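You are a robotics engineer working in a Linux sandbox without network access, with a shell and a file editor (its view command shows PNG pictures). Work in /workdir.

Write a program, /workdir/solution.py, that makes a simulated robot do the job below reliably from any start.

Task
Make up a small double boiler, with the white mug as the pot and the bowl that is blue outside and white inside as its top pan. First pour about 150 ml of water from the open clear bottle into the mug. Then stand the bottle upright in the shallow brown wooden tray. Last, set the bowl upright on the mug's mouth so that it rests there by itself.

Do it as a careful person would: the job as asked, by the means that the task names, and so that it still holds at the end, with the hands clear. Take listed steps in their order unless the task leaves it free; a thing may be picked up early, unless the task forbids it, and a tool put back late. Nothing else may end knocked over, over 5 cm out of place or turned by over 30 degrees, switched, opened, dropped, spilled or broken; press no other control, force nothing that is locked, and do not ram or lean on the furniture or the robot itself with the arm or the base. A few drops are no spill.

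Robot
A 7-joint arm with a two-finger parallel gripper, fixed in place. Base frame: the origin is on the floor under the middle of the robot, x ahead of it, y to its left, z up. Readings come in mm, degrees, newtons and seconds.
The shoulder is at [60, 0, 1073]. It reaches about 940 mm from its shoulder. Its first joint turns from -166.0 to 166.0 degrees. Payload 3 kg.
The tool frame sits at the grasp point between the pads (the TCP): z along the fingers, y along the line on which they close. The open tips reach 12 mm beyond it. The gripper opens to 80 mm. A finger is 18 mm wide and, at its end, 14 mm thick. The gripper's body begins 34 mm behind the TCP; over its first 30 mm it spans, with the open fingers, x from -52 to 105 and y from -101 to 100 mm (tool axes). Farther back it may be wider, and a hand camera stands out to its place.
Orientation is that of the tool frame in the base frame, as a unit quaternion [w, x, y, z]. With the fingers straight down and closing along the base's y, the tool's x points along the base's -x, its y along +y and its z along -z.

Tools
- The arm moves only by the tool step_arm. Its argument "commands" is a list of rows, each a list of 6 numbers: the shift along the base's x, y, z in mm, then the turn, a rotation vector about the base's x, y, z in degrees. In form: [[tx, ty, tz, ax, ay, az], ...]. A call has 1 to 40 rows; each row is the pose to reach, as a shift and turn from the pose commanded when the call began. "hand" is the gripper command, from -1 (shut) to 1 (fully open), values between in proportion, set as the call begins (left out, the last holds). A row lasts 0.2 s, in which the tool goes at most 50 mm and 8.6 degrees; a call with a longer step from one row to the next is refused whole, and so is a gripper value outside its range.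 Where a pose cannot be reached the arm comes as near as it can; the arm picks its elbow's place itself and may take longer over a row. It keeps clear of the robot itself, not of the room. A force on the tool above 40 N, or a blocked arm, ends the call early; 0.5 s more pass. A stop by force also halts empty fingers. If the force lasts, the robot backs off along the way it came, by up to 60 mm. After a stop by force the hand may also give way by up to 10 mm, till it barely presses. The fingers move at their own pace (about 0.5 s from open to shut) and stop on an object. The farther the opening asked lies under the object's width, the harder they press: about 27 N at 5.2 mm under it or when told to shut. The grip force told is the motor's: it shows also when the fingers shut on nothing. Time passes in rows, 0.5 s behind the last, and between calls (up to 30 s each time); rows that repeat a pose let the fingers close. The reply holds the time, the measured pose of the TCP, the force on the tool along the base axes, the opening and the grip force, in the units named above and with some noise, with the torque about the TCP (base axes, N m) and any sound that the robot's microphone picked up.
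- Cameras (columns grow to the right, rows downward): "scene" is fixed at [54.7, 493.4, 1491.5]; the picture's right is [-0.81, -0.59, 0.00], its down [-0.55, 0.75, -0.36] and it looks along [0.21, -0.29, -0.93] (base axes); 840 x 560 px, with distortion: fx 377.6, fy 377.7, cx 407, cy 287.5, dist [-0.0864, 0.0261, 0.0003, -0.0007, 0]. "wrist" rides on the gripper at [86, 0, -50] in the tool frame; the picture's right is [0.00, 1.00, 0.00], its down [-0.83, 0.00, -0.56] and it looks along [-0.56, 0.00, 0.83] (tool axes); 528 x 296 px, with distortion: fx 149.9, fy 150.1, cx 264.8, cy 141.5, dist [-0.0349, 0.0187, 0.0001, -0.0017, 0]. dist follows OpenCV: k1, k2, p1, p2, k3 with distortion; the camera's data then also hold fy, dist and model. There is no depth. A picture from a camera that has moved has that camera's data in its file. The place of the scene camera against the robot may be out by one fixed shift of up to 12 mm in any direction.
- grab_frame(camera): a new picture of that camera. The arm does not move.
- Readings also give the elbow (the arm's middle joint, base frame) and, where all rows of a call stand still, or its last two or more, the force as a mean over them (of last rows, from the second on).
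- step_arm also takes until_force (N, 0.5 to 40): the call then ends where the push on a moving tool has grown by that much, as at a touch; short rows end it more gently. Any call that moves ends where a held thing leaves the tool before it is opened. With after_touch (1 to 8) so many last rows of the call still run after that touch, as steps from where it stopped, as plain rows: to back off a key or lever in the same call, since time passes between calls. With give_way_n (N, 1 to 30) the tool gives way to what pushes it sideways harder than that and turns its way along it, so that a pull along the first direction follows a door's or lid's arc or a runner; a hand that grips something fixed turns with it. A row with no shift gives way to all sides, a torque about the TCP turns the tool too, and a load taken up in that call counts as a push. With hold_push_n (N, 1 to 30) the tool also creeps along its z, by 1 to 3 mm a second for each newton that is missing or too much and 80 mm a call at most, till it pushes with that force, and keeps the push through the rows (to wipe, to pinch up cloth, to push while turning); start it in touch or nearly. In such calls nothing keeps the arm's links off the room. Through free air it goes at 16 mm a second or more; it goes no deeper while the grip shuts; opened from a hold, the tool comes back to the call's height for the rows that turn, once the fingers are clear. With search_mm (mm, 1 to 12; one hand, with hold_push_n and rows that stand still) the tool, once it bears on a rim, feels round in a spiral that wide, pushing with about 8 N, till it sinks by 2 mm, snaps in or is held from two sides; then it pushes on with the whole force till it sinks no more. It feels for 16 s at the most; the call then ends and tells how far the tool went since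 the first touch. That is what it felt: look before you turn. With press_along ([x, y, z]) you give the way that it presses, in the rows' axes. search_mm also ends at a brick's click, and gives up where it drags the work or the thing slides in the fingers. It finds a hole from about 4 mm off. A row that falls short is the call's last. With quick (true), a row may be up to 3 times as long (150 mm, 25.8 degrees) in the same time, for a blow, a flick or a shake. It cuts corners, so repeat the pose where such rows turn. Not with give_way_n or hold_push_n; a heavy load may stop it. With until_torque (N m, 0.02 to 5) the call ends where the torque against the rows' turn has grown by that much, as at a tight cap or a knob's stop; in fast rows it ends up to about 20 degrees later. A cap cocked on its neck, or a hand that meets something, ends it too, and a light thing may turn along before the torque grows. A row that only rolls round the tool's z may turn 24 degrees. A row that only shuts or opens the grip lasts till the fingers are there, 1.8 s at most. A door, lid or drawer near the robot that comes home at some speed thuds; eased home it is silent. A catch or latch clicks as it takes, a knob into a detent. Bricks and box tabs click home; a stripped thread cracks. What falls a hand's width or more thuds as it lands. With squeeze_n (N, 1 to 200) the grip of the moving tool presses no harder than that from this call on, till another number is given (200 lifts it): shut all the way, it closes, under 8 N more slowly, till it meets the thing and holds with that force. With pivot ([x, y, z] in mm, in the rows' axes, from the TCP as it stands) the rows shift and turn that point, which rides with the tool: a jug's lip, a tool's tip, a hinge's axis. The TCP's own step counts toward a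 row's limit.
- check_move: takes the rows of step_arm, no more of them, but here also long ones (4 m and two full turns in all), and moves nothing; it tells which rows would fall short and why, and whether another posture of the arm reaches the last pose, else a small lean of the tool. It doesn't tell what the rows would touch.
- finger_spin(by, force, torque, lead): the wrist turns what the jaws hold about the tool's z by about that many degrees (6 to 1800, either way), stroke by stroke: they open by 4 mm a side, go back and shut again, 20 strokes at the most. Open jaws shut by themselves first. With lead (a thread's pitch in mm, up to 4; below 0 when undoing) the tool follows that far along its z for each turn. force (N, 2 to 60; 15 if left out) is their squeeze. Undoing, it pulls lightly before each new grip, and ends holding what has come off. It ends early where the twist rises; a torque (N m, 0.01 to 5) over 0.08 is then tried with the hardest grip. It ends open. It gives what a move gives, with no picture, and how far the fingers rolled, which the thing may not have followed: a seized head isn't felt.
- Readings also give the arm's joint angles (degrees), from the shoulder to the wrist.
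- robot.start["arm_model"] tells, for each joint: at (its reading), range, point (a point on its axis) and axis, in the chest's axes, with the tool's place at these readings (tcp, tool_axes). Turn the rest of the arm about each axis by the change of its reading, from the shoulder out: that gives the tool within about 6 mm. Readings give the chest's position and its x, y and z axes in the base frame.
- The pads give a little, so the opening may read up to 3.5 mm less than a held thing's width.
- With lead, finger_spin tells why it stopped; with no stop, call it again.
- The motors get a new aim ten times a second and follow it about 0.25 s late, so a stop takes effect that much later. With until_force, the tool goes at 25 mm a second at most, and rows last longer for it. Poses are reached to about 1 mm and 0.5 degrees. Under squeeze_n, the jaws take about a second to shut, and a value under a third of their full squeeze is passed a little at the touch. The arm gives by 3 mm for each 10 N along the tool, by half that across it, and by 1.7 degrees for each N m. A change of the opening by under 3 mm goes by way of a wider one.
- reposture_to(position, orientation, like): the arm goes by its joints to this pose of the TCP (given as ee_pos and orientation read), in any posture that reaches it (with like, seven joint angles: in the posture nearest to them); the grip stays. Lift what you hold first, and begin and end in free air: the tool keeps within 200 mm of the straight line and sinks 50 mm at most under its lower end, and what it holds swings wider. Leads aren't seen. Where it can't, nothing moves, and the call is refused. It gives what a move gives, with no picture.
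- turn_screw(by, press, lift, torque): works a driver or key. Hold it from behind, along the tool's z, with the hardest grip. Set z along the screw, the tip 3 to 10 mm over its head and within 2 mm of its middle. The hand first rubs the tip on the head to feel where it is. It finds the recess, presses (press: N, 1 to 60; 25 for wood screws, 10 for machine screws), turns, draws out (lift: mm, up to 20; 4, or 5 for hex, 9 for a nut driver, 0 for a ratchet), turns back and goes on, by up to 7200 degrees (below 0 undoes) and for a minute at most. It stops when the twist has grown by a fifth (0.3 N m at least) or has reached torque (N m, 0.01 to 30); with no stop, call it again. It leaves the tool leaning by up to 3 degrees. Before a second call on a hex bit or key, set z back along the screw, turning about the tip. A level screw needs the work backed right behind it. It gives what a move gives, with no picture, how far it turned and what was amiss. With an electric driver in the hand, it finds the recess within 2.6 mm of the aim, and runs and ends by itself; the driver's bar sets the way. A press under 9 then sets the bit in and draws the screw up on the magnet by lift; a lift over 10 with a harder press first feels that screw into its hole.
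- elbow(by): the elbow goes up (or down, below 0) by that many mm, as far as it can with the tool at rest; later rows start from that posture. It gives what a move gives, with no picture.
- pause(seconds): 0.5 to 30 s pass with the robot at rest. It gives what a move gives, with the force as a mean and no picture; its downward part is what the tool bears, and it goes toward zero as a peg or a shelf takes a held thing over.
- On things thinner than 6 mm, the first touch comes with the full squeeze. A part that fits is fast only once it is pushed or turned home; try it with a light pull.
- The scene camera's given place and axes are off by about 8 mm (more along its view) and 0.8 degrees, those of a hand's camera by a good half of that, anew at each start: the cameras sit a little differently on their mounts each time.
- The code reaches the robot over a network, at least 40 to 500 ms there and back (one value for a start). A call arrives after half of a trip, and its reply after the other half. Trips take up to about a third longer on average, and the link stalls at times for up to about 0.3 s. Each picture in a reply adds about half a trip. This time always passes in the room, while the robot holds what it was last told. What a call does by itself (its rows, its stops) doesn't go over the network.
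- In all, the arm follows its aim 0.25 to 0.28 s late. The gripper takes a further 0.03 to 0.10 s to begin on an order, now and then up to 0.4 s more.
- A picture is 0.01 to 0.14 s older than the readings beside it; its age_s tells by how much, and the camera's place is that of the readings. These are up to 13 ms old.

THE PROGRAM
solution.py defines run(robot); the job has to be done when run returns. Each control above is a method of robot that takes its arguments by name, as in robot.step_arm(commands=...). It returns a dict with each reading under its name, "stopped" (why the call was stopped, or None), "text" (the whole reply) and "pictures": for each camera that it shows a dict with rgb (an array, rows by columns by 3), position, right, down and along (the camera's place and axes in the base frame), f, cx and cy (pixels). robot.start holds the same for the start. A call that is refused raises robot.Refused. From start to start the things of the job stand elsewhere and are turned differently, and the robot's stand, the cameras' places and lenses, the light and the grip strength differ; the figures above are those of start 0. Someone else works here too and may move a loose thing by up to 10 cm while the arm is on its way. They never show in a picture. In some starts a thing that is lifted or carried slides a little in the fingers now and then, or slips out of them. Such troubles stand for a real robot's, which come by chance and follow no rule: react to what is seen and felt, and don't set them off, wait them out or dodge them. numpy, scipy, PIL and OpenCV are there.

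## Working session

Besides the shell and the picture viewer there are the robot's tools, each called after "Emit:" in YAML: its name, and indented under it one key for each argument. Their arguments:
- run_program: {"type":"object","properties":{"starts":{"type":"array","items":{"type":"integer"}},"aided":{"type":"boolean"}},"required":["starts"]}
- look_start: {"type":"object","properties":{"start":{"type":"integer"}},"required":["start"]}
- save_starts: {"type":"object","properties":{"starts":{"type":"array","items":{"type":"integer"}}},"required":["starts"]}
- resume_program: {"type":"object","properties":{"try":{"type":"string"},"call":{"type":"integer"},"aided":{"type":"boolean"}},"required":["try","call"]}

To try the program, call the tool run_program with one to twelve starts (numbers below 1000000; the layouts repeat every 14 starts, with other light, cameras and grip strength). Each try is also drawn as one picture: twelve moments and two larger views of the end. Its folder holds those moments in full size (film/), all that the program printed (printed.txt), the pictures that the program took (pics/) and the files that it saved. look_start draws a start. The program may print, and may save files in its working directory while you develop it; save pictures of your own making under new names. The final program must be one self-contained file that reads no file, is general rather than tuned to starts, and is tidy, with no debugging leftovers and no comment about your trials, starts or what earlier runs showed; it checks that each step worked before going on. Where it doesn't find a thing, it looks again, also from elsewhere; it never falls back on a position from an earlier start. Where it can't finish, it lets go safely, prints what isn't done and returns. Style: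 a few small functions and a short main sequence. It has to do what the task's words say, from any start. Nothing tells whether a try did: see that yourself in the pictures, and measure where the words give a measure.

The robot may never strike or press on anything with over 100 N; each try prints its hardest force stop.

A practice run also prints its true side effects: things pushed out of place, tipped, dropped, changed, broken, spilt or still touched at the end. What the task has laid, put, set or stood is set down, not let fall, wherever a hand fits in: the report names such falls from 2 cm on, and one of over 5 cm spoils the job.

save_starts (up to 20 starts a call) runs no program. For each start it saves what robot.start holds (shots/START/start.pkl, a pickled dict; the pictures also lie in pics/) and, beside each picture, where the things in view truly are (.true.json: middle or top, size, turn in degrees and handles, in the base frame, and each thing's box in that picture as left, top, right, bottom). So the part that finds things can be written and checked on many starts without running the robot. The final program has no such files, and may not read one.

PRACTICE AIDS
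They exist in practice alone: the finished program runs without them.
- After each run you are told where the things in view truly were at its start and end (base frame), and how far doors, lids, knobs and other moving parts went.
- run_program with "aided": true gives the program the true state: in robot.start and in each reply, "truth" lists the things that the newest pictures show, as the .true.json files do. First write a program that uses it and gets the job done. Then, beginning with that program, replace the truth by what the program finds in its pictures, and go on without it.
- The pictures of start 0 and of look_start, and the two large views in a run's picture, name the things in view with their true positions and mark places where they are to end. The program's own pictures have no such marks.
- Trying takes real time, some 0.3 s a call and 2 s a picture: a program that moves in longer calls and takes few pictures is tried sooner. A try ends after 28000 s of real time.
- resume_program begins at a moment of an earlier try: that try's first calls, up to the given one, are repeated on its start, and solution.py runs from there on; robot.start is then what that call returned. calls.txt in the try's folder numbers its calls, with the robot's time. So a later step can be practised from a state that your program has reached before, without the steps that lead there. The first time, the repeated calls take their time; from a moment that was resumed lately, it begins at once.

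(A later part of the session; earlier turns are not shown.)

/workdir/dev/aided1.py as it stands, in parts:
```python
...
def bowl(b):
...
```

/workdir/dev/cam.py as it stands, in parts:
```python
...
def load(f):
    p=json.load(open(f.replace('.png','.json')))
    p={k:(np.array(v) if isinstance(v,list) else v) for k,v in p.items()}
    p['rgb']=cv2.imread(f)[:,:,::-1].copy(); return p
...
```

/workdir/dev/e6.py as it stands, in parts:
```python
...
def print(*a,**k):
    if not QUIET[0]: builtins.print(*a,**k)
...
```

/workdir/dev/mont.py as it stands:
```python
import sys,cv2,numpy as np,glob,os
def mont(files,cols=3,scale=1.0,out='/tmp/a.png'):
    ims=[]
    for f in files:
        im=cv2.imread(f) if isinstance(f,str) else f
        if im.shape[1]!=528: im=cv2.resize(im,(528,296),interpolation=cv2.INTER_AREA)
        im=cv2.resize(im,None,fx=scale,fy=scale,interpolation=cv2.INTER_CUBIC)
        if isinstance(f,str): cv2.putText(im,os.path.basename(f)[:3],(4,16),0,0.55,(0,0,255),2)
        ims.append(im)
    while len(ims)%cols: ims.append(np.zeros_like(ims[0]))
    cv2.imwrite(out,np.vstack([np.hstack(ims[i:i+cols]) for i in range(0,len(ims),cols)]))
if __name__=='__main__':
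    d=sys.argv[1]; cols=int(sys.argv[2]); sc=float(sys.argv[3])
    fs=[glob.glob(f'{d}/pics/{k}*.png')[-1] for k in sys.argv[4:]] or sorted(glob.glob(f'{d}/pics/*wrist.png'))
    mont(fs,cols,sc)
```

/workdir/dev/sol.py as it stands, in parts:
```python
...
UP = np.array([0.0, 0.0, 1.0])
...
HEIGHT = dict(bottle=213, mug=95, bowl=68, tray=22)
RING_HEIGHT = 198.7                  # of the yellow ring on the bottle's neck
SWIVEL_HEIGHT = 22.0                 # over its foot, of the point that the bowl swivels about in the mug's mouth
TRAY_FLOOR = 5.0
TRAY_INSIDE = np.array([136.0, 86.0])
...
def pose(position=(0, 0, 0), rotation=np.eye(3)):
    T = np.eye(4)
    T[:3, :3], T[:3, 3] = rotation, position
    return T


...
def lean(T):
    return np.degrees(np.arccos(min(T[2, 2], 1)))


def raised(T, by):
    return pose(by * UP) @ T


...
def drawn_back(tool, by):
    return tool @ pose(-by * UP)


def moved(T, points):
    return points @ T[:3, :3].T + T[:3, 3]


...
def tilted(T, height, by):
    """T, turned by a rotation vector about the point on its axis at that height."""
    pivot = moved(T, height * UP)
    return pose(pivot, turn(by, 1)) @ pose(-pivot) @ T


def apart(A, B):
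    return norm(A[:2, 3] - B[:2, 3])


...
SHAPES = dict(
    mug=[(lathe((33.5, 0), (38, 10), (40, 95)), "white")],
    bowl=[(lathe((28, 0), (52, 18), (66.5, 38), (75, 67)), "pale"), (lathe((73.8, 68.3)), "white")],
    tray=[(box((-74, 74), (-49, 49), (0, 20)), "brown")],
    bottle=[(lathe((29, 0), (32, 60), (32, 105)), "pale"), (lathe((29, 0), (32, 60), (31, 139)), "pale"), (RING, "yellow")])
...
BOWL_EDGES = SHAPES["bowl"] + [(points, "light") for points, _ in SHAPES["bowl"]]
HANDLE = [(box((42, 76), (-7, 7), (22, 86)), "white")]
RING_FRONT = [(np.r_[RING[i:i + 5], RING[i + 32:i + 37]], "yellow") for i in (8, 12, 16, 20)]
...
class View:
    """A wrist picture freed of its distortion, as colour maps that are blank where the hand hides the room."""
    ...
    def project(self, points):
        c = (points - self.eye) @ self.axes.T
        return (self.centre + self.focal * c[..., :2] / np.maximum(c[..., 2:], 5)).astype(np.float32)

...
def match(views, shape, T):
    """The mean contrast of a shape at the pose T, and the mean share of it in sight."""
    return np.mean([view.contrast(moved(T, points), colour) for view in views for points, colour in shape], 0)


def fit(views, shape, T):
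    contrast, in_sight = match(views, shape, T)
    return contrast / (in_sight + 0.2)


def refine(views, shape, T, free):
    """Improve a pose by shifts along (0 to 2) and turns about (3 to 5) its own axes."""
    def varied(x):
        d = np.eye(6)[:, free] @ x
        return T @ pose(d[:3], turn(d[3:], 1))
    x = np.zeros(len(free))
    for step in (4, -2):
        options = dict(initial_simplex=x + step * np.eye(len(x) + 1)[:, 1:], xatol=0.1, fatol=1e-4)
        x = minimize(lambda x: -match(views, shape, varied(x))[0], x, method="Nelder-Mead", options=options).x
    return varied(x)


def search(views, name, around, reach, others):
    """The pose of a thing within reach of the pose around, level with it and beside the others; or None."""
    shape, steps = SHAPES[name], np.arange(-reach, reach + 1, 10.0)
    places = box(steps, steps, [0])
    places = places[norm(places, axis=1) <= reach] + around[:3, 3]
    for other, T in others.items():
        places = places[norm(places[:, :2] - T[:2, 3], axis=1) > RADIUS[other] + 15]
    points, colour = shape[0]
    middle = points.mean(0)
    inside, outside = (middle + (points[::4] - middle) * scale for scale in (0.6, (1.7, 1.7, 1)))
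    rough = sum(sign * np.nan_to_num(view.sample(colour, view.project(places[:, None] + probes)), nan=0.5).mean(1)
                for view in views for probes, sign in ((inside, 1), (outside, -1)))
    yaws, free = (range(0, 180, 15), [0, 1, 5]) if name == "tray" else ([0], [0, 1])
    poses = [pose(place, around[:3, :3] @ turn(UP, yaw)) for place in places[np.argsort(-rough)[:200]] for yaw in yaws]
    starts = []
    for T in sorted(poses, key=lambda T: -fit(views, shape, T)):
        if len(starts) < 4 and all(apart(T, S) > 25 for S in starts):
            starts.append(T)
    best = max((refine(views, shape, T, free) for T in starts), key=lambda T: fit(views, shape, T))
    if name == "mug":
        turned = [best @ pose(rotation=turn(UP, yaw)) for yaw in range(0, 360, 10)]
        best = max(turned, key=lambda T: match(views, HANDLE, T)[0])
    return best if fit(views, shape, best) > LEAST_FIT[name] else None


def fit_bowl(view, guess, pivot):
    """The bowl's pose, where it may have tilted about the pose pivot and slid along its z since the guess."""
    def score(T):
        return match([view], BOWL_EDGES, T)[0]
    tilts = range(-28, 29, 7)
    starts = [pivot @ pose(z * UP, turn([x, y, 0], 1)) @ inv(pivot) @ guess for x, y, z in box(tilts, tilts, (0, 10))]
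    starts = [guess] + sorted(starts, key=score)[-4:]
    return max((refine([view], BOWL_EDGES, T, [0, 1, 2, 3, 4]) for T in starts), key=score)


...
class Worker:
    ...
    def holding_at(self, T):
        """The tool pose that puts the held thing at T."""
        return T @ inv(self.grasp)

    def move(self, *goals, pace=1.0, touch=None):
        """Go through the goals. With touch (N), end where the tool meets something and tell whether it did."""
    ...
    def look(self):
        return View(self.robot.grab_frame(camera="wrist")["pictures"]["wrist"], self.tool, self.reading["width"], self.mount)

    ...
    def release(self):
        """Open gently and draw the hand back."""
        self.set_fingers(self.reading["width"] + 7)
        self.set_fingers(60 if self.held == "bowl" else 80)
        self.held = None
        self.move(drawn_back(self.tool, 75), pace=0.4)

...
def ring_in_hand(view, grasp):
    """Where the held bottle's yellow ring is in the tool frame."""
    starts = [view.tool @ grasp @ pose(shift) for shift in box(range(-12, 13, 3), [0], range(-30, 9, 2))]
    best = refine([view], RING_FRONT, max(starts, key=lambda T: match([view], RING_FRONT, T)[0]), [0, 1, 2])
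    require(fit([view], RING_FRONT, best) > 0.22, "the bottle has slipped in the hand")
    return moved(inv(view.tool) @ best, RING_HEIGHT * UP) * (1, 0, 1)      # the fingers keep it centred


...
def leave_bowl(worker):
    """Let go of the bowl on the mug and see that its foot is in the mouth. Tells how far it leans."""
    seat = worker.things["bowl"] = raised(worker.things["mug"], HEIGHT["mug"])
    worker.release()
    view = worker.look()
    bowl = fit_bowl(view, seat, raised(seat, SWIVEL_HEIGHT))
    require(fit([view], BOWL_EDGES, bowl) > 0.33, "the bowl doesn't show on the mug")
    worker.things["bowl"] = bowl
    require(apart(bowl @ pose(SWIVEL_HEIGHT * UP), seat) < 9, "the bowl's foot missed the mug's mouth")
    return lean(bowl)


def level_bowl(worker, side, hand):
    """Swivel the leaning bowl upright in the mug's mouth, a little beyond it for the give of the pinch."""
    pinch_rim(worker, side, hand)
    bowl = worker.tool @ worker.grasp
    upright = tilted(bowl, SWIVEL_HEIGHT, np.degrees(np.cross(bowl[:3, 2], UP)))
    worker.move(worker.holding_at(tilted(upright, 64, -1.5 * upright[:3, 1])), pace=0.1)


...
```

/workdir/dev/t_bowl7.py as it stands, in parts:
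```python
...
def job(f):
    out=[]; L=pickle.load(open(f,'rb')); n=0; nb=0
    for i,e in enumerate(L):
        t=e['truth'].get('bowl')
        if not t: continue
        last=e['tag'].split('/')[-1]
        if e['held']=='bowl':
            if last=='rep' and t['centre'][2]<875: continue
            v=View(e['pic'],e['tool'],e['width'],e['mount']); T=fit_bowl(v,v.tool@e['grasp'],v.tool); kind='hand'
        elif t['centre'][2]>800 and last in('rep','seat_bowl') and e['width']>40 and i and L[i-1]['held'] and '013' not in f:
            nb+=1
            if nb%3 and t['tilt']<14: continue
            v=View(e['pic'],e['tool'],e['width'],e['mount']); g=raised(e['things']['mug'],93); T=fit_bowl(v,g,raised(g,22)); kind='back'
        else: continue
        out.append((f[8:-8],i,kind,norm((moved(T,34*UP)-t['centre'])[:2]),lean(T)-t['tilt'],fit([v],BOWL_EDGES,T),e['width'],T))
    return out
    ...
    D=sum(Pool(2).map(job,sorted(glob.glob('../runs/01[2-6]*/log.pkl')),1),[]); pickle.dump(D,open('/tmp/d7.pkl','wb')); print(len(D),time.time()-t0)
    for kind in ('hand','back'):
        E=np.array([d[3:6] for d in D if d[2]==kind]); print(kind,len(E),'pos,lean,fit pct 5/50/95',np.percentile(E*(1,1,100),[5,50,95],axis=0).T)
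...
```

View /tmp/a.png

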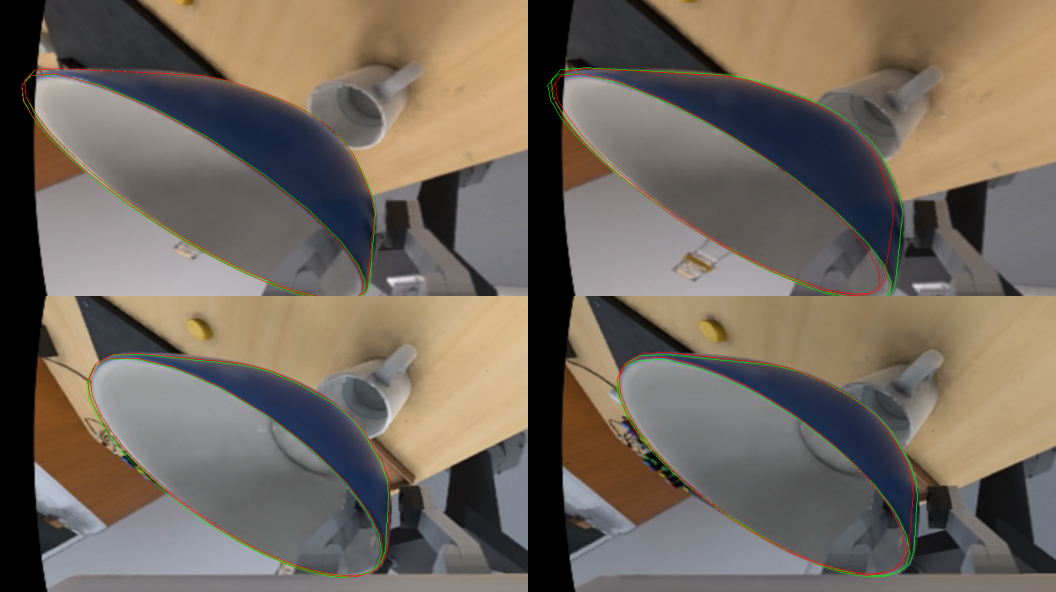

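```bash
cd /workdir/dev; python - <<'E'
s=open('sol.py').read()
def rep(a,b):
    global s
    assert s.count(a)==1,a
    s=s.replace(a,b)
rep('''def refine(views, shape, T, free):
    """Improve a pose by shifts''','''def contrast_of(views, shape):
    return lambda T: match(views, shape, T)[0]


def refine(score, T, free):
    """Improve a pose's score by shifts''')
rep("minimize(lambda x: -match(views, shape, varied(x))[0], x,","minimize(lambda x: -score(varied(x)), x,")
rep("(refine(views, shape, T, free) for T in starts)","(refine(contrast_of(views, shape), T, free) for T in starts)")
rep("key=lambda T: match(views, HANDLE, T)[0])","key=contrast_of(views, HANDLE))")
rep('''    def score(T):
        return match([view], BOWL_EDGES, T)[0]
''','''    def score(T):        # of two poses that look alike, the one that has stayed at the pivot
        return match([view], BOWL_EDGES, T)[0] - 0.002 * norm((T @ inv(guess) @ pivot - pivot)[:3, 3])
''')
rep("refine([view], BOWL_EDGES, T, [0, 1, 2, 3, 4])","refine(score, T, [0, 1, 2, 3, 4])")
rep('''    best = refine([view], RING_FRONT, max(starts, key=lambda T: match([view], RING_FRONT, T)[0]), [0, 1, 2])
''','''    score = contrast_of([view], RING_FRONT)
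    best = refine(score, max(starts, key=score), [0, 1, 2])
''')
rep('''    """Swivel the leaning bowl upright in the mug's mouth, a little beyond it for the give of the pinch."""''',
'''    """Swivel the leaning bowl upright. The more it leans, the farther its foot has to go; and as the pinch gives,
    the hand rises a little more than that."""''')
rep('''    upright = tilted(bowl, SWIVEL_HEIGHT, np.degrees(np.cross(bowl[:3, 2], UP)))
    worker.move(worker.holding_at(tilted(upright, 64, -1.5 * upright[:3, 1])), pace=0.1)''','''    upright = tilted(bowl, 14 + 1.3 * lean(bowl), np.degrees(np.cross(bowl[:3, 2], UP)))
    worker.move(worker.holding_at(tilted(upright, 50, -1.5 * upright[:3, 1])), pace=0.1)''')
open('sol.py','w').write(s)
E
sed -i "s/01\[2-6\]/01[4-7]/; s/in('rep','seat_bowl')/in('rep','seat_bowl','leave_bowl')/; s/d\[3\]>6 /d[3]>5 /" t_bowl7.py; OMP_NUM_THREADS=1 timeout 575 python t_bowl7.py
```

```text
196 377.03529357910156
hand 122 pos,lean,fit pct 5/50/95 [[ 0.5  1.6  3.4]
 [-0.9 -0.1  0.9]
 [30.5 32.6 47. ]]
   016_start27 9 [ 8.8 -0.3 45.2 12.9]
back 74 pos,lean,fit pct 5/50/95 [[ 0.5  1.3  2.5]
 [-1.5 -0.1  0.9]
 [39.4 43.  46. ]]
   016_start21 18 [11.9 -2.3 42.5 47.4]
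```

```bash
cd /workdir/dev; python - <<'E'
import pickle
from sol import *
from mont import mont
np.set_printoptions(precision=1,suppress=True,linewidth=200)
e=pickle.load(open('../runs/016_start21/log.pkl','rb'))[18]
v=View(e['pic'],e['tool'],e['width'],e['mount']); g=raised(e['things']['mug'],95); T=fit_bowl(v,g,raised(g,22)); print(e['truth']['bowl'],e['things']['mug'][:3,3],e['L']['mug'])
c=np.array(e['truth']['bowl']['centre'],float); S=refine(contrast_of([v],BOWL_EDGES),tilted(pose(c-34*UP),34,[-3,19,0]),[0,1,2,3,4])
im=cv2.resize(v.rgb[:,:,::-1],None,fx=2,fy=2)
for TT,col in ((S,(0,255,0)),(T,(0,0,255))):
    print(moved(TT,34*UP)-c,lean(TT),match([v],BOWL_EDGES,TT),fit([v],BOWL_EDGES,TT))
    for p,_ in SHAPES['bowl']: cv2.polylines(im,[cv2.convexHull(2*v.project(moved(TT,p))+.5).round().astype(np.int32)],True,col,1)
cv2.imwrite('/tmp/a.png',im)
E
```

```text
{'name': 'bowl', 'centre': [338.0, 528.0, 870.0], 'size': [150.0, 148.0, 68.0], 'yaw': -5.0, 'tilt': 20, 'foot_top_z': [807.0, 934.0]} [353.5 529.6 740. ] [351.2 530.3 740. ]
[ 1.3 -0.   2. ] 19.374252483759808 [0.5 0.9] 0.46759258617054333
[ 9.4  0.5 -4.9] 18.065805317622644 [0.5 0.9] 0.4303884072659976
```

View /tmp/a.png

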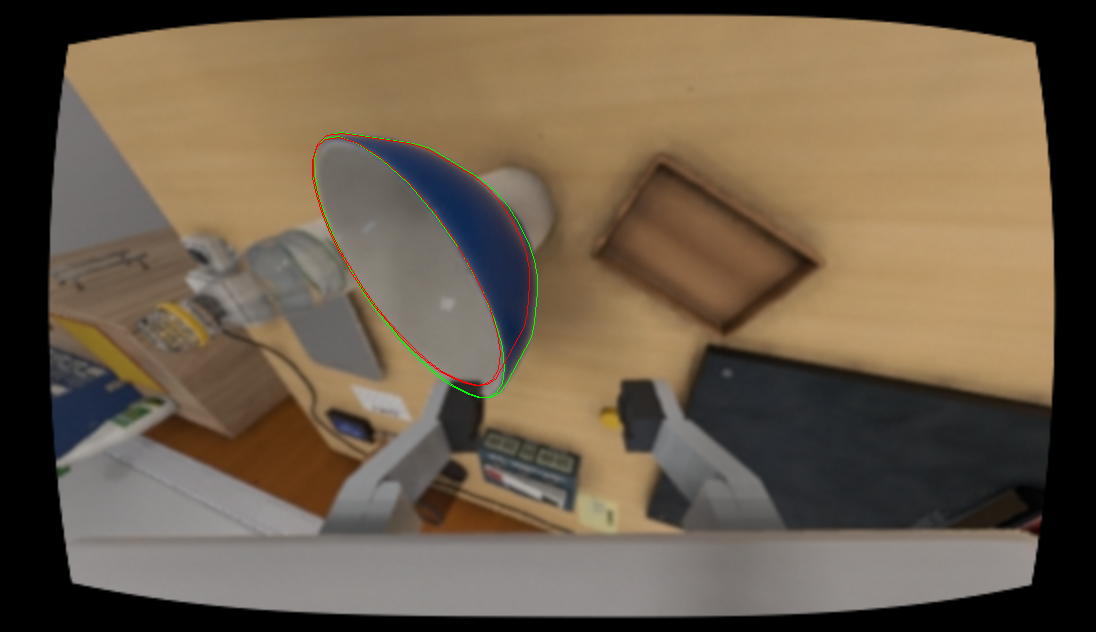

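```bash
cd /workdir/dev; python - <<'E'
s=open('sol.py').read()
def rep(a,b):
    global s
    assert s.count(a)==1,a
    s=s.replace(a,b)
rep('''    seat = worker.things["bowl"] = raised(worker.things["mug"], HEIGHT["mug"])
    worker.release()
    view = worker.look()
    bowl = fit_bowl(view, seat, raised(seat, SWIVEL_HEIGHT))
''','''    left_at = worker.things["bowl"] = worker.tool @ worker.grasp
    worker.release()
    view = worker.look()
    bowl = fit_bowl(view, left_at, left_at)
''')
rep('''apart(bowl @ pose(SWIVEL_HEIGHT * UP), seat) < 9,''','''apart(bowl @ pose(22 * UP), worker.things["mug"]) < 9,''')
rep('''SWIVEL_HEIGHT = 22.0                 # over its foot, of the point that the bowl swivels about in the mug's mouth
''','')
open('sol.py','w').write(s)
t=open('t_bowl7.py').read()
t=t.replace("g=raised(e['things']['mug'],93); T=fit_bowl(v,g,raised(g,22))","g=drawn_back(v.tool,-75)@e['grasp']; T=fit_bowl(v,g,g)").replace("if e['held']=='bowl':","if e['held']=='bowl':\n            continue").replace("for kind in ('hand','back')","for kind in ('back',)").replace("if nb%3 and t['tilt']<14","if nb%2 and 0<t['tilt']<14")
open('t_bowl8.py','w').write(t)
E
OMP_NUM_THREADS=1 timeout 575 python t_bowl8.py
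```

```text
115 232.85634756088257
back 115 pos,lean,fit pct 5/50/95 [[ 0.5  1.3  3.5]
 [-1.6 -0.1  1.1]
 [39.6 42.8 45.7]]
   016_start21 18 [ 6.8 -1.6 44.4 47.4]
   016_start24 18 [ 9.1  0.1 41.7 47.7]
   016_start24 44 [ 5.4  0.2 43.8 47.9]
```

```bash
cd /workdir/dev; wc -l sol.py wrap.py; sed -n 1,420p sol.py
```

```text
  756 sol.py
   61 wrap.py
  817 total
"""Makes up a double boiler: pours water from the bottle into the mug, stands the bottle in the tray
and sets the bowl on the mug.

Units are mm, degrees and N. Poses are 4 x 4 matrices in the base frame; the origin of a thing is the
middle of its foot. Things are found by fitting their outlines to pictures of the wrist camera.
"""
import cv2
import numpy as np
from numpy.linalg import inv, norm
from scipy.optimize import minimize
from scipy.spatial.transform import Rotation

DESK = 740.0
CRUISE = 1120.0                      # at this height the hand clears everything on the desk
AXIS = np.array([60.0, 0.0, 0.0])    # the arm's first joint turns about the vertical through this point
UP = np.array([0.0, 0.0, 1.0])
RADIUS = dict(bottle=32, mug=39, bowl=75, tray=50)
HEIGHT = dict(bottle=213, mug=95, bowl=68, tray=22)
RING_HEIGHT = 198.7                  # of the yellow ring on the bottle's neck
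TRAY_FLOOR = 5.0
TRAY_INSIDE = np.array([136.0, 86.0])
WANTED_ML = 150.0
ML_PER_NEWTON = 102.0


class Trouble(Exception):
    """A step didn't work as planned."""


def require(condition, complaint):
    if not condition:
        raise Trouble(complaint)


# ---------------------------------------------------------------- geometry

def pose(position=(0, 0, 0), rotation=np.eye(3)):
    T = np.eye(4)
    T[:3, :3], T[:3, 3] = rotation, position
    return T


def turn(axis, degrees):
    return Rotation.from_rotvec(np.multiply(axis, degrees), degrees=True).as_matrix()


def toward(degrees):
    return turn(UP, degrees)[:, 0]


def bearing(T):
    return np.degrees(np.arctan2(T[1, 3] - AXIS[1], T[0, 3] - AXIS[0]))


def lean(T):
    return np.degrees(np.arccos(min(T[2, 2], 1)))


def raised(T, by):
    return pose(by * UP) @ T


def at_cruise(T):
    return raised(T, CRUISE - T[2, 3])


def facing(T, heading):
    """T, turned about its own z till its x points heading degrees left of the way out from the robot."""
    x, y, _ = toward(bearing(T) + heading) @ T[:3, :3]
    return T @ pose(rotation=turn(UP, np.degrees(np.arctan2(y, x))))


def drawn_back(tool, by):
    return tool @ pose(-by * UP)


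def moved(T, points):
    return points @ T[:3, :3].T + T[:3, 3]


def gap(A, B):
    """The shift and the turn from pose A to pose B, as a row for step_arm."""
    return np.r_[B[:3, 3] - A[:3, 3], Rotation.from_matrix(B[:3, :3] @ A[:3, :3].T).as_rotvec(degrees=True)]


def tilted(T, height, by):
    """T, turned by a rotation vector about the point on its axis at that height."""
    pivot = moved(T, height * UP)
    return pose(pivot, turn(by, 1)) @ pose(-pivot) @ T


def apart(A, B):
    return norm(A[:2, 3] - B[:2, 3])


def sweep(A, B, n):
    """n poses from A to B: straight if they lie close, else swinging round the robot."""
    swing = bearing(B) - bearing(A)
    swing *= abs(swing) > 15

    def swung(degrees):
        return pose(AXIS, turn(UP, degrees)) @ pose(-AXIS)
    d = gap(A, swung(-swing) @ B)
    return [swung(swing * s) @ pose(A[:3, 3] + d[:3] * s, turn(d[3:], s) @ A[:3, :3]) for s in np.arange(1, n + 1) / n]


def lathe(*profile):
    """Points on a body of revolution, from (radius, height) pairs."""
    a = np.linspace(0, 2 * np.pi, 32, endpoint=False)
    return np.vstack([np.c_[r * np.cos(a), r * np.sin(a), z + 0 * a] for r, z in profile])


def box(xs, ys, zs):
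    return np.stack(np.meshgrid(xs, ys, zs), -1).reshape(-1, 3).astype(float)


# ---------------------------------------------------------------- seeing

# A shape is a list of convex parts, each with the colour that sets it off.
RING = lathe((14.3, RING_HEIGHT - 1.9), (14.3, RING_HEIGHT + 1.9))
MOUTH = lathe((30, 95))
SHAPES = dict(
    mug=[(lathe((33.5, 0), (38, 10), (40, 95)), "white")],
    bowl=[(lathe((28, 0), (52, 18), (66.5, 38), (75, 67)), "pale"), (lathe((73.8, 68.3)), "white")],
    tray=[(box((-74, 74), (-49, 49), (0, 20)), "brown")],
    bottle=[(lathe((29, 0), (32, 60), (32, 105)), "pale"), (lathe((29, 0), (32, 60), (31, 139)), "pale"), (RING, "yellow")])
LEAST_FIT = dict(mug=0.4, bowl=0.4, tray=0.4, bottle=0.25)
BOWL_EDGES = SHAPES["bowl"] + [(points, "light") for points, _ in SHAPES["bowl"]]
HANDLE = [(box((42, 76), (-7, 7), (22, 86)), "white")]
RING_FRONT = [(np.r_[RING[i:i + 5], RING[i + 32:i + 37]], "yellow") for i in (8, 12, 16, 20)]
COVER = dict(bottle=lathe((34, 0), (34, 140), (18, 185), (18, 215)), bowl=lathe((35, -2), (55, 16), (70, 38), (78, 69)))

# The hand, in the tool frame.
FINGER = np.r_[box((-11, 11), (-3, 15), (13, -12)), box((-11, 11), (14, 35), (-36,))]
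PALM = box((-50, 25), (-100, 100), (-33,))
OPEN_TIPS = np.array([[0.8, -44.2, 2.1], [0.8, 44.2, 2.1]])


def colour_maps(rgb):
    """How well each pixel shows each colour, from 0 to 1, judged against the desk's wood; and its lightness."""
    r, g, b = np.log(rgb.astype(np.float32) + 4).transpose(2, 0, 1)
    wood = (abs(r - g - 0.2) < 0.08) & (abs(g - b - 0.33) < 0.15) & (g > 4.5)
    red, warm, light = (x - (np.median(x[wood]) if wood.sum() > 2000 else usual)
                        for x, usual in ((r - g, 0.2), (g - b, 0.3), (g, 5.0)))
    pale = -(red + warm) / 0.35
    maps = dict(pale=pale,
                white=np.minimum.reduce([pale, (warm + 0.6) / 0.2, (light + 1.0) / 0.5]),
                brown=np.minimum((red - 0.5 * warm) / 0.1, (0.5 - warm) / 0.2),
                yellow=(warm - 2 * np.maximum(red, -0.03) - 0.05) / 0.4)
    return dict({colour: np.clip(m, 0, 1) for colour, m in maps.items()}, light=3 * light)


class View:
    """A wrist picture freed of its distortion, as colour maps that are blank where the hand hides the room."""
    MARGIN = 10

    def __init__(self, picture, tool, width, mount):
        self.tool = tool
        self.axes = np.array([picture[k] for k in ("right", "down", "along")])
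        self.eye = picture["position"] + mount @ self.axes
        self.focal = np.array([picture["f"], picture["fy"]])
        self.centre = np.array([picture["cx"], picture["cy"]]) + self.MARGIN
        real, ideal = (np.vstack([np.c_[np.diag(self.focal), c], UP]) for c in (self.centre - self.MARGIN, self.centre))
        size = [n + 2 * self.MARGIN for n in picture["rgb"].shape[1::-1]]
        warp = cv2.initUndistortRectifyMap(real, np.array(picture["dist"]), None, ideal, size, cv2.CV_32F)
        self.rgb = cv2.remap(picture["rgb"], *warp, cv2.INTER_LINEAR)
        self.maps = {colour: cv2.remap(m, *warp, cv2.INTER_LINEAR, borderValue=np.nan)
                     for colour, m in colour_maps(picture["rgb"]).items()}
        finger = FINGER + (0, width / 2, 0)
        for part in (PALM, finger, finger * (1, -1, 1)):
            self.blank(moved(tool, part))

    def project(self, points):
        c = (points - self.eye) @ self.axes.T
        return (self.centre + self.focal * c[..., :2] / np.maximum(c[..., 2:], 5)).astype(np.float32)

    def blank(self, points):
        hull = cv2.convexHull(self.project(points)).round().astype(np.int32)
        hidden = cv2.fillConvexPoly(np.zeros(self.rgb.shape[:2], np.uint8), hull, 1) > 0
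        for m in self.maps.values():
            m[hidden] = np.nan

    def sample(self, colour, pixels):
        return cv2.remap(self.maps[colour], pixels.astype(np.float32), None, cv2.INTER_LINEAR, borderValue=np.nan)

    def contrast(self, points, colour):
        """How much more of a colour lies inside the points' outline than outside it, and the share in sight."""
        hull = cv2.convexHull(self.project(points))[:, 0]
        loop = np.r_[hull, hull[:1]] @ (1, 1j)
        arc = np.r_[0, np.cumsum(abs(np.diff(loop)))]
        edge = np.interp(np.arange(-1, 65) / 64 * arc[-1], arc, loop, period=arc[-1])
        outward = np.exp(1j * np.angle(edge[2:] - edge[:-2])) * -1j
        steps = max(cv2.contourArea(hull) / arc[-1], 1.5) ** np.linspace(0, 1, 4)
        probes = edge[1:-1] + outward * np.r_[-steps, steps][:, None]
        values = self.sample(colour, np.dstack([probes.real, probes.imag]))
        jumps = values[:4] - values[4:]
        if colour == "light":        # an edge counts whichever side is lighter
            jumps = np.minimum(abs(jumps[:2]), 0.6)
        return np.nansum(jumps) / jumps.size, np.isfinite(jumps).mean()


def match(views, shape, T):
    """The mean contrast of a shape at the pose T, and the mean share of it in sight."""
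    return np.mean([view.contrast(moved(T, points), colour) for view in views for points, colour in shape], 0)


def fit(views, shape, T):
    contrast, in_sight = match(views, shape, T)
    return contrast / (in_sight + 0.2)


def contrast_of(views, shape):
    return lambda T: match(views, shape, T)[0]


def refine(score, T, free):
    """Improve a pose's score by shifts along (0 to 2) and turns about (3 to 5) its own axes."""
    def varied(x):
        d = np.eye(6)[:, free] @ x
        return T @ pose(d[:3], turn(d[3:], 1))
    x = np.zeros(len(free))
    for step in (4, -2):
        options = dict(initial_simplex=x + step * np.eye(len(x) + 1)[:, 1:], xatol=0.1, fatol=1e-4)
        x = minimize(lambda x: -score(varied(x)), x, method="Nelder-Mead", options=options).x
    return varied(x)


def search(views, name, around, reach, others):
    """The pose of a thing within reach of the pose around, level with it and beside the others; or None."""
    shape, steps = SHAPES[name], np.arange(-reach, reach + 1, 10.0)
    places = box(steps, steps, [0])
    places = places[norm(places, axis=1) <= reach] + around[:3, 3]
    for other, T in others.items():
        places = places[norm(places[:, :2] - T[:2, 3], axis=1) > RADIUS[other] + 15]
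    points, colour = shape[0]
    middle = points.mean(0)
    inside, outside = (middle + (points[::4] - middle) * scale for scale in (0.6, (1.7, 1.7, 1)))
    rough = sum(sign * np.nan_to_num(view.sample(colour, view.project(places[:, None] + probes)), nan=0.5).mean(1)
                for view in views for probes, sign in ((inside, 1), (outside, -1)))
    yaws, free = (range(0, 180, 15), [0, 1, 5]) if name == "tray" else ([0], [0, 1])
    poses = [pose(place, around[:3, :3] @ turn(UP, yaw)) for place in places[np.argsort(-rough)[:200]] for yaw in yaws]
    starts = []
    for T in sorted(poses, key=lambda T: -fit(views, shape, T)):
        if len(starts) < 4 and all(apart(T, S) > 25 for S in starts):
            starts.append(T)
    best = max((refine(contrast_of(views, shape), T, free) for T in starts), key=lambda T: fit(views, shape, T))
    if name == "mug":
        turned = [best @ pose(rotation=turn(UP, yaw)) for yaw in range(0, 360, 10)]
        best = max(turned, key=contrast_of(views, HANDLE))
    return best if fit(views, shape, best) > LEAST_FIT[name] else None


def fit_bowl(view, guess, pivot):
    """The bowl's pose, where it may have tilted about the pose pivot and slid along its z since the guess."""
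    def score(T):        # of two poses that look alike, the one that has stayed at the pivot
        return match([view], BOWL_EDGES, T)[0] - 0.002 * norm((T @ inv(guess) @ pivot - pivot)[:3, 3])
    tilts = range(-28, 29, 7)
    starts = [pivot @ pose(z * UP, turn([x, y, 0], 1)) @ inv(pivot) @ guess for x, y, z in box(tilts, tilts, (0, 10))]
    starts = [guess] + sorted(starts, key=score)[-4:]
    return max((refine(score, T, [0, 1, 2, 3, 4]) for T in starts), key=score)


def camera_shift(views):
    """How far the camera sits off its given place, from where the dark tips of the open fingers show."""
    view = views[0]
    tips = moved(view.tool, OPEN_TIPS)
    given = view.project(tips)
    (left, top), (right, bottom) = (given + [(-40, -35), (40, 35)]).astype(int)
    light = cv2.GaussianBlur(np.max([v.rgb.max(2) for v in views], 0), (0, 0), 0.7)
    dark = np.uint8(light < 0.5 * np.median(light[top:bottom, left:right]))
    _, _, stats, blobs = cv2.connectedComponentsWithStats(cv2.morphologyEx(dark, cv2.MORPH_OPEN, np.ones((7, 7))))
    blobs = blobs[(stats[:, 4] > 300) & (stats[:, 4] < 2500)]
    require(len(blobs) >= 2, "the finger tips don't show")
    seen = np.array([blobs[norm(blobs - pixel, axis=1).argmin()] for pixel in given])
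    require(norm(seen - given, axis=1).max() < 45 and abs(seen[0, 1] - seen[1, 1]) < 5, "the finger tips don't show")
    rays = np.c_[(seen - view.centre) / view.focal, [1, 1]]
    depth = norm(tips[0] - tips[1]) / norm(rays[0] - rays[1])
    return ((tips - view.eye) @ view.axes.T - rays * depth).mean(0)


# ---------------------------------------------------------------- planning

# Balls (x, y, z, radius) that fill the hand, in the tool frame, and the things, in their own frames.
HAND_BALLS = np.array([(x, y, -47, 13) for x in (-9, 9) for y in (-89, -60, 60, 89)]
                      + [(0, y, -78, 31) for y in (-72, -36, 0, 36, 72)]
                      + [(-36, 0, -60, 24), (90, 0, -57, 24), (0, -62, -128, 30), (0, -47, 0, 13), (0, 47, 0, 13)]
                      + [(0, 0, z, 50) for z in (-135, -185, -235)], float)
BALLS = dict(bottle=np.array([(0, 0, z, r) for z, r in ((33, 33), (65, 33), (95, 33), (125, 33), (160, 24), (198, 16))]),
             bowl=np.array([(*(50 * toward(a) + 50 * UP), 30) for a in range(0, 360, 45)] + [(0, 0, 30, 30)]))


class Planner:
    """Plays routes through on the arm's model."""

    def __init__(self, start):
        model, chest = start["arm_model"], np.array(start["chest position"])
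        self.zero, (self.low, self.high) = np.array(model["at"]), np.array(model["range"]).T
        self.points, self.axes = model["point"] + chest, np.array(model["axis"])
        self.tool = pose(model["tcp"] + chest, np.array(model["tool_axes"]).T)

    def forward(self, q):
        """The joints' points and axes and the tool's pose for each row of joint angles."""
        T, points, axes = np.tile(np.eye(4), (len(q), 1, 1)), [], []
        for i, (point, axis) in enumerate(zip(self.points, self.axes)):
            points.append(T[:, :3, :3] @ point + T[:, :3, 3])
            axes.append(T[:, :3, :3] @ axis)
            T[:, :3, :3] = T[:, :3, :3] @ turn(axis, q[:, i:i + 1] - self.zero[i])
            T[:, :3, 3] = points[-1] - T[:, :3, :3] @ point
        return np.stack(points, 1), np.stack(axes, 1), T @ self.tool

    def follow(self, q, goals):
        """Move the joints toward the goals by least motion, as the arm does; gives them and the miss."""
        for _ in range(5):
            points, axes, T = self.forward(q)
            twist = Rotation.from_matrix(goals[:, :3, :3] @ T[:, :3, :3].swapaxes(1, 2)).as_rotvec()
            error = np.c_[(goals - T)[:, :3, 3] / 300, twist]
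            Jt = np.concatenate([np.cross(axes, T[:, None, :3, 3] - points) / 300, axes], 2)
            step = (Jt @ np.linalg.solve(Jt.swapaxes(1, 2) @ Jt + 1e-3 * np.eye(6), error[..., None]))[..., 0]
            q = np.clip(q + np.degrees(step / np.maximum(1, 3 * abs(step).max(1, keepdims=True))), self.low, self.high)
        return q, 300 * norm(error, axis=1)

    def room(self, q, balls, obstacles):
        """How far the forearm and the tool's balls keep from each upright cylinder (x, y, radius, top)."""
        points, axes, T = self.forward(q)
        wrist, forearm, side = points[:, 4], axes[:, 4], axes[:, 5]
        links = [wrist, wrist + 80 * side, wrist + 70 * side - 100 * forearm, wrist - 210 * forearm, points[:, 3]]
        centres = np.hstack([np.stack(links, 1), balls[:, :3] @ T[:, :3, :3].swapaxes(1, 2) + T[:, None, :3, 3]])
        beside = norm(centres[:, :, None, :2] - obstacles[:, :2], axis=3) - obstacles[:, 2]
        above = centres[:, :, None, 2] - obstacles[:, 3]
        radii = np.r_[58, 55, 42, 62, 90, balls[:, 3]]
        return (np.hypot(np.maximum(beside, 0), np.maximum(above, 0)) - radii[:, None]).min(1)

    def costs(self, joints, tool, routes, balls, obstacles):
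        """Each route's cost from tight passes, joint limits and travel; infinite where it can't be taken."""
        q = np.tile(joints, (len(routes), 1))
        paths = np.array([[T for A, B in zip([tool] + route, route) for T in sweep(A, B, 6)] for route in routes])
        travel, miss, slack, room = 0, 0, np.inf, np.inf
        for goals in paths.swapaxes(0, 1):
            before, (q, error) = q, self.follow(q, goals)
            travel += abs(q - before).max(1)
            miss = np.maximum(miss, error)
            slack = np.minimum(slack, np.c_[q - self.low, self.high - q, q[:, 3] - 22].min(1))
            room = np.minimum(room, self.room(q, balls, obstacles))
        cost = (np.maximum(40 - room, 0) ** 2).sum(1) + np.maximum(25 - slack, 0) ** 2 + 100 * miss + 0.2 * travel
        return np.where((miss < 4) & (slack > 1) & (room.min(1) > 0), cost, np.inf)


# ---------------------------------------------------------------- the robot at its desk

class Worker:
    """The robot, with what it knows of the things and what it holds."""

    def __init__(self, robot):
        self.robot, self.reading, self.planner = robot, robot.start, Planner(robot.start)
        self.mount = np.zeros(3)     # the camera's shift, in its own axes
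        self.things = {}             # their poses as last seen standing
        self.held = None
        self.grasp = None            # the held thing's pose in the tool frame
        self.picked_at = None        # the tool's pose and the held thing's as the fingers shut
        self.full_weight = None      # the bottle's, before any pouring

    @property
    def tool(self):
        return pose(self.reading["ee_pos"], Rotation.from_quat(np.roll(self.reading["orientation"], -1)).as_matrix())

    def holding_at(self, T):
        """The tool pose that puts the held thing at T."""
        return T @ inv(self.grasp)

    def move(self, *goals, pace=1.0, touch=None):
        """Go through the goals. With touch (N), end where the tool meets something and tell whether it did."""
        path = []
        for A, B in zip((self.tool,) + goals, goals):
            steps = [gap(P, Q) for P, Q in zip([A] + sweep(A, B, 8), sweep(A, B, 8))]
            path += sweep(A, B, int(8 * max(max(norm(d[:3]) / 35, norm(d[3:]) / 6) for d in steps) / pace) + 1)
        path += path[-1:]
        for i in range(0, len(path), 40):
            rows = [gap(self.tool, T).tolist() for T in path[i:i + 40]]
            self.reading = self.robot.step_arm(commands=rows, **({"until_force": touch} if touch else {}))
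            if touch and "as much as was asked" in (self.reading["stopped"] or ""):
                return True
            require(not self.reading["stopped"], self.reading["stopped"])
            miss = gap(self.tool, path[i:i + 40][-1])
            require(norm(miss[:3]) < 15 and norm(miss[3:]) < 4, "the arm fell short of a pose")
        return False

    def set_fingers(self, opening):
        self.reading = self.robot.step_arm(commands=[[0] * 6] * 5, hand=min(opening / 40 - 1, 1))

    def weigh(self, seconds):
        self.reading = self.robot.pause(seconds=seconds)
        return -self.reading["mean force"][2]

    def look(self):
        return View(self.robot.grab_frame(camera="wrist")["pictures"]["wrist"], self.tool, self.reading["width"], self.mount)

    def overlook(self, azimuth, radius, height):
        """Bring the hand, fingers down and elbow up, to a place over the desk."""
        rotation = turn(UP, azimuth) @ turn([0, 1, 0], 187)
        self.reading = self.robot.reposture_to(position=(AXIS + radius * toward(azimuth) + height * UP).tolist(),
                                               orientation=np.roll(Rotation.from_matrix(rotation).as_quat(), 1).tolist(),
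                                               like=[azimuth, -10, 0, 115, 0, 80, 0])

    def others(self, name):
        beneath = dict(bottle="tray", tray="bottle", bowl="mug", mug=None)[name]
        return {k: T for k, T in self.things.items() if k not in (name, beneath, self.held)}

    def spot(self, name, view):
        """Find a thing anew near where it was last seen; gives how far it has shifted, or None."""
        before = self.things[name]
        found = search([view], name, before, 130, self.others(name))
        if found is not None:
            self.things[name] = found
            return apart(before, found)

    def plan(self, options, route, passing=()):
        """The option with the best route; the things in passing are no obstacles."""
        obstacles = [(0, 0, np.inf, DESK)]
        for name, T in self.things.items():
            if name != self.held and name not in passing:
```

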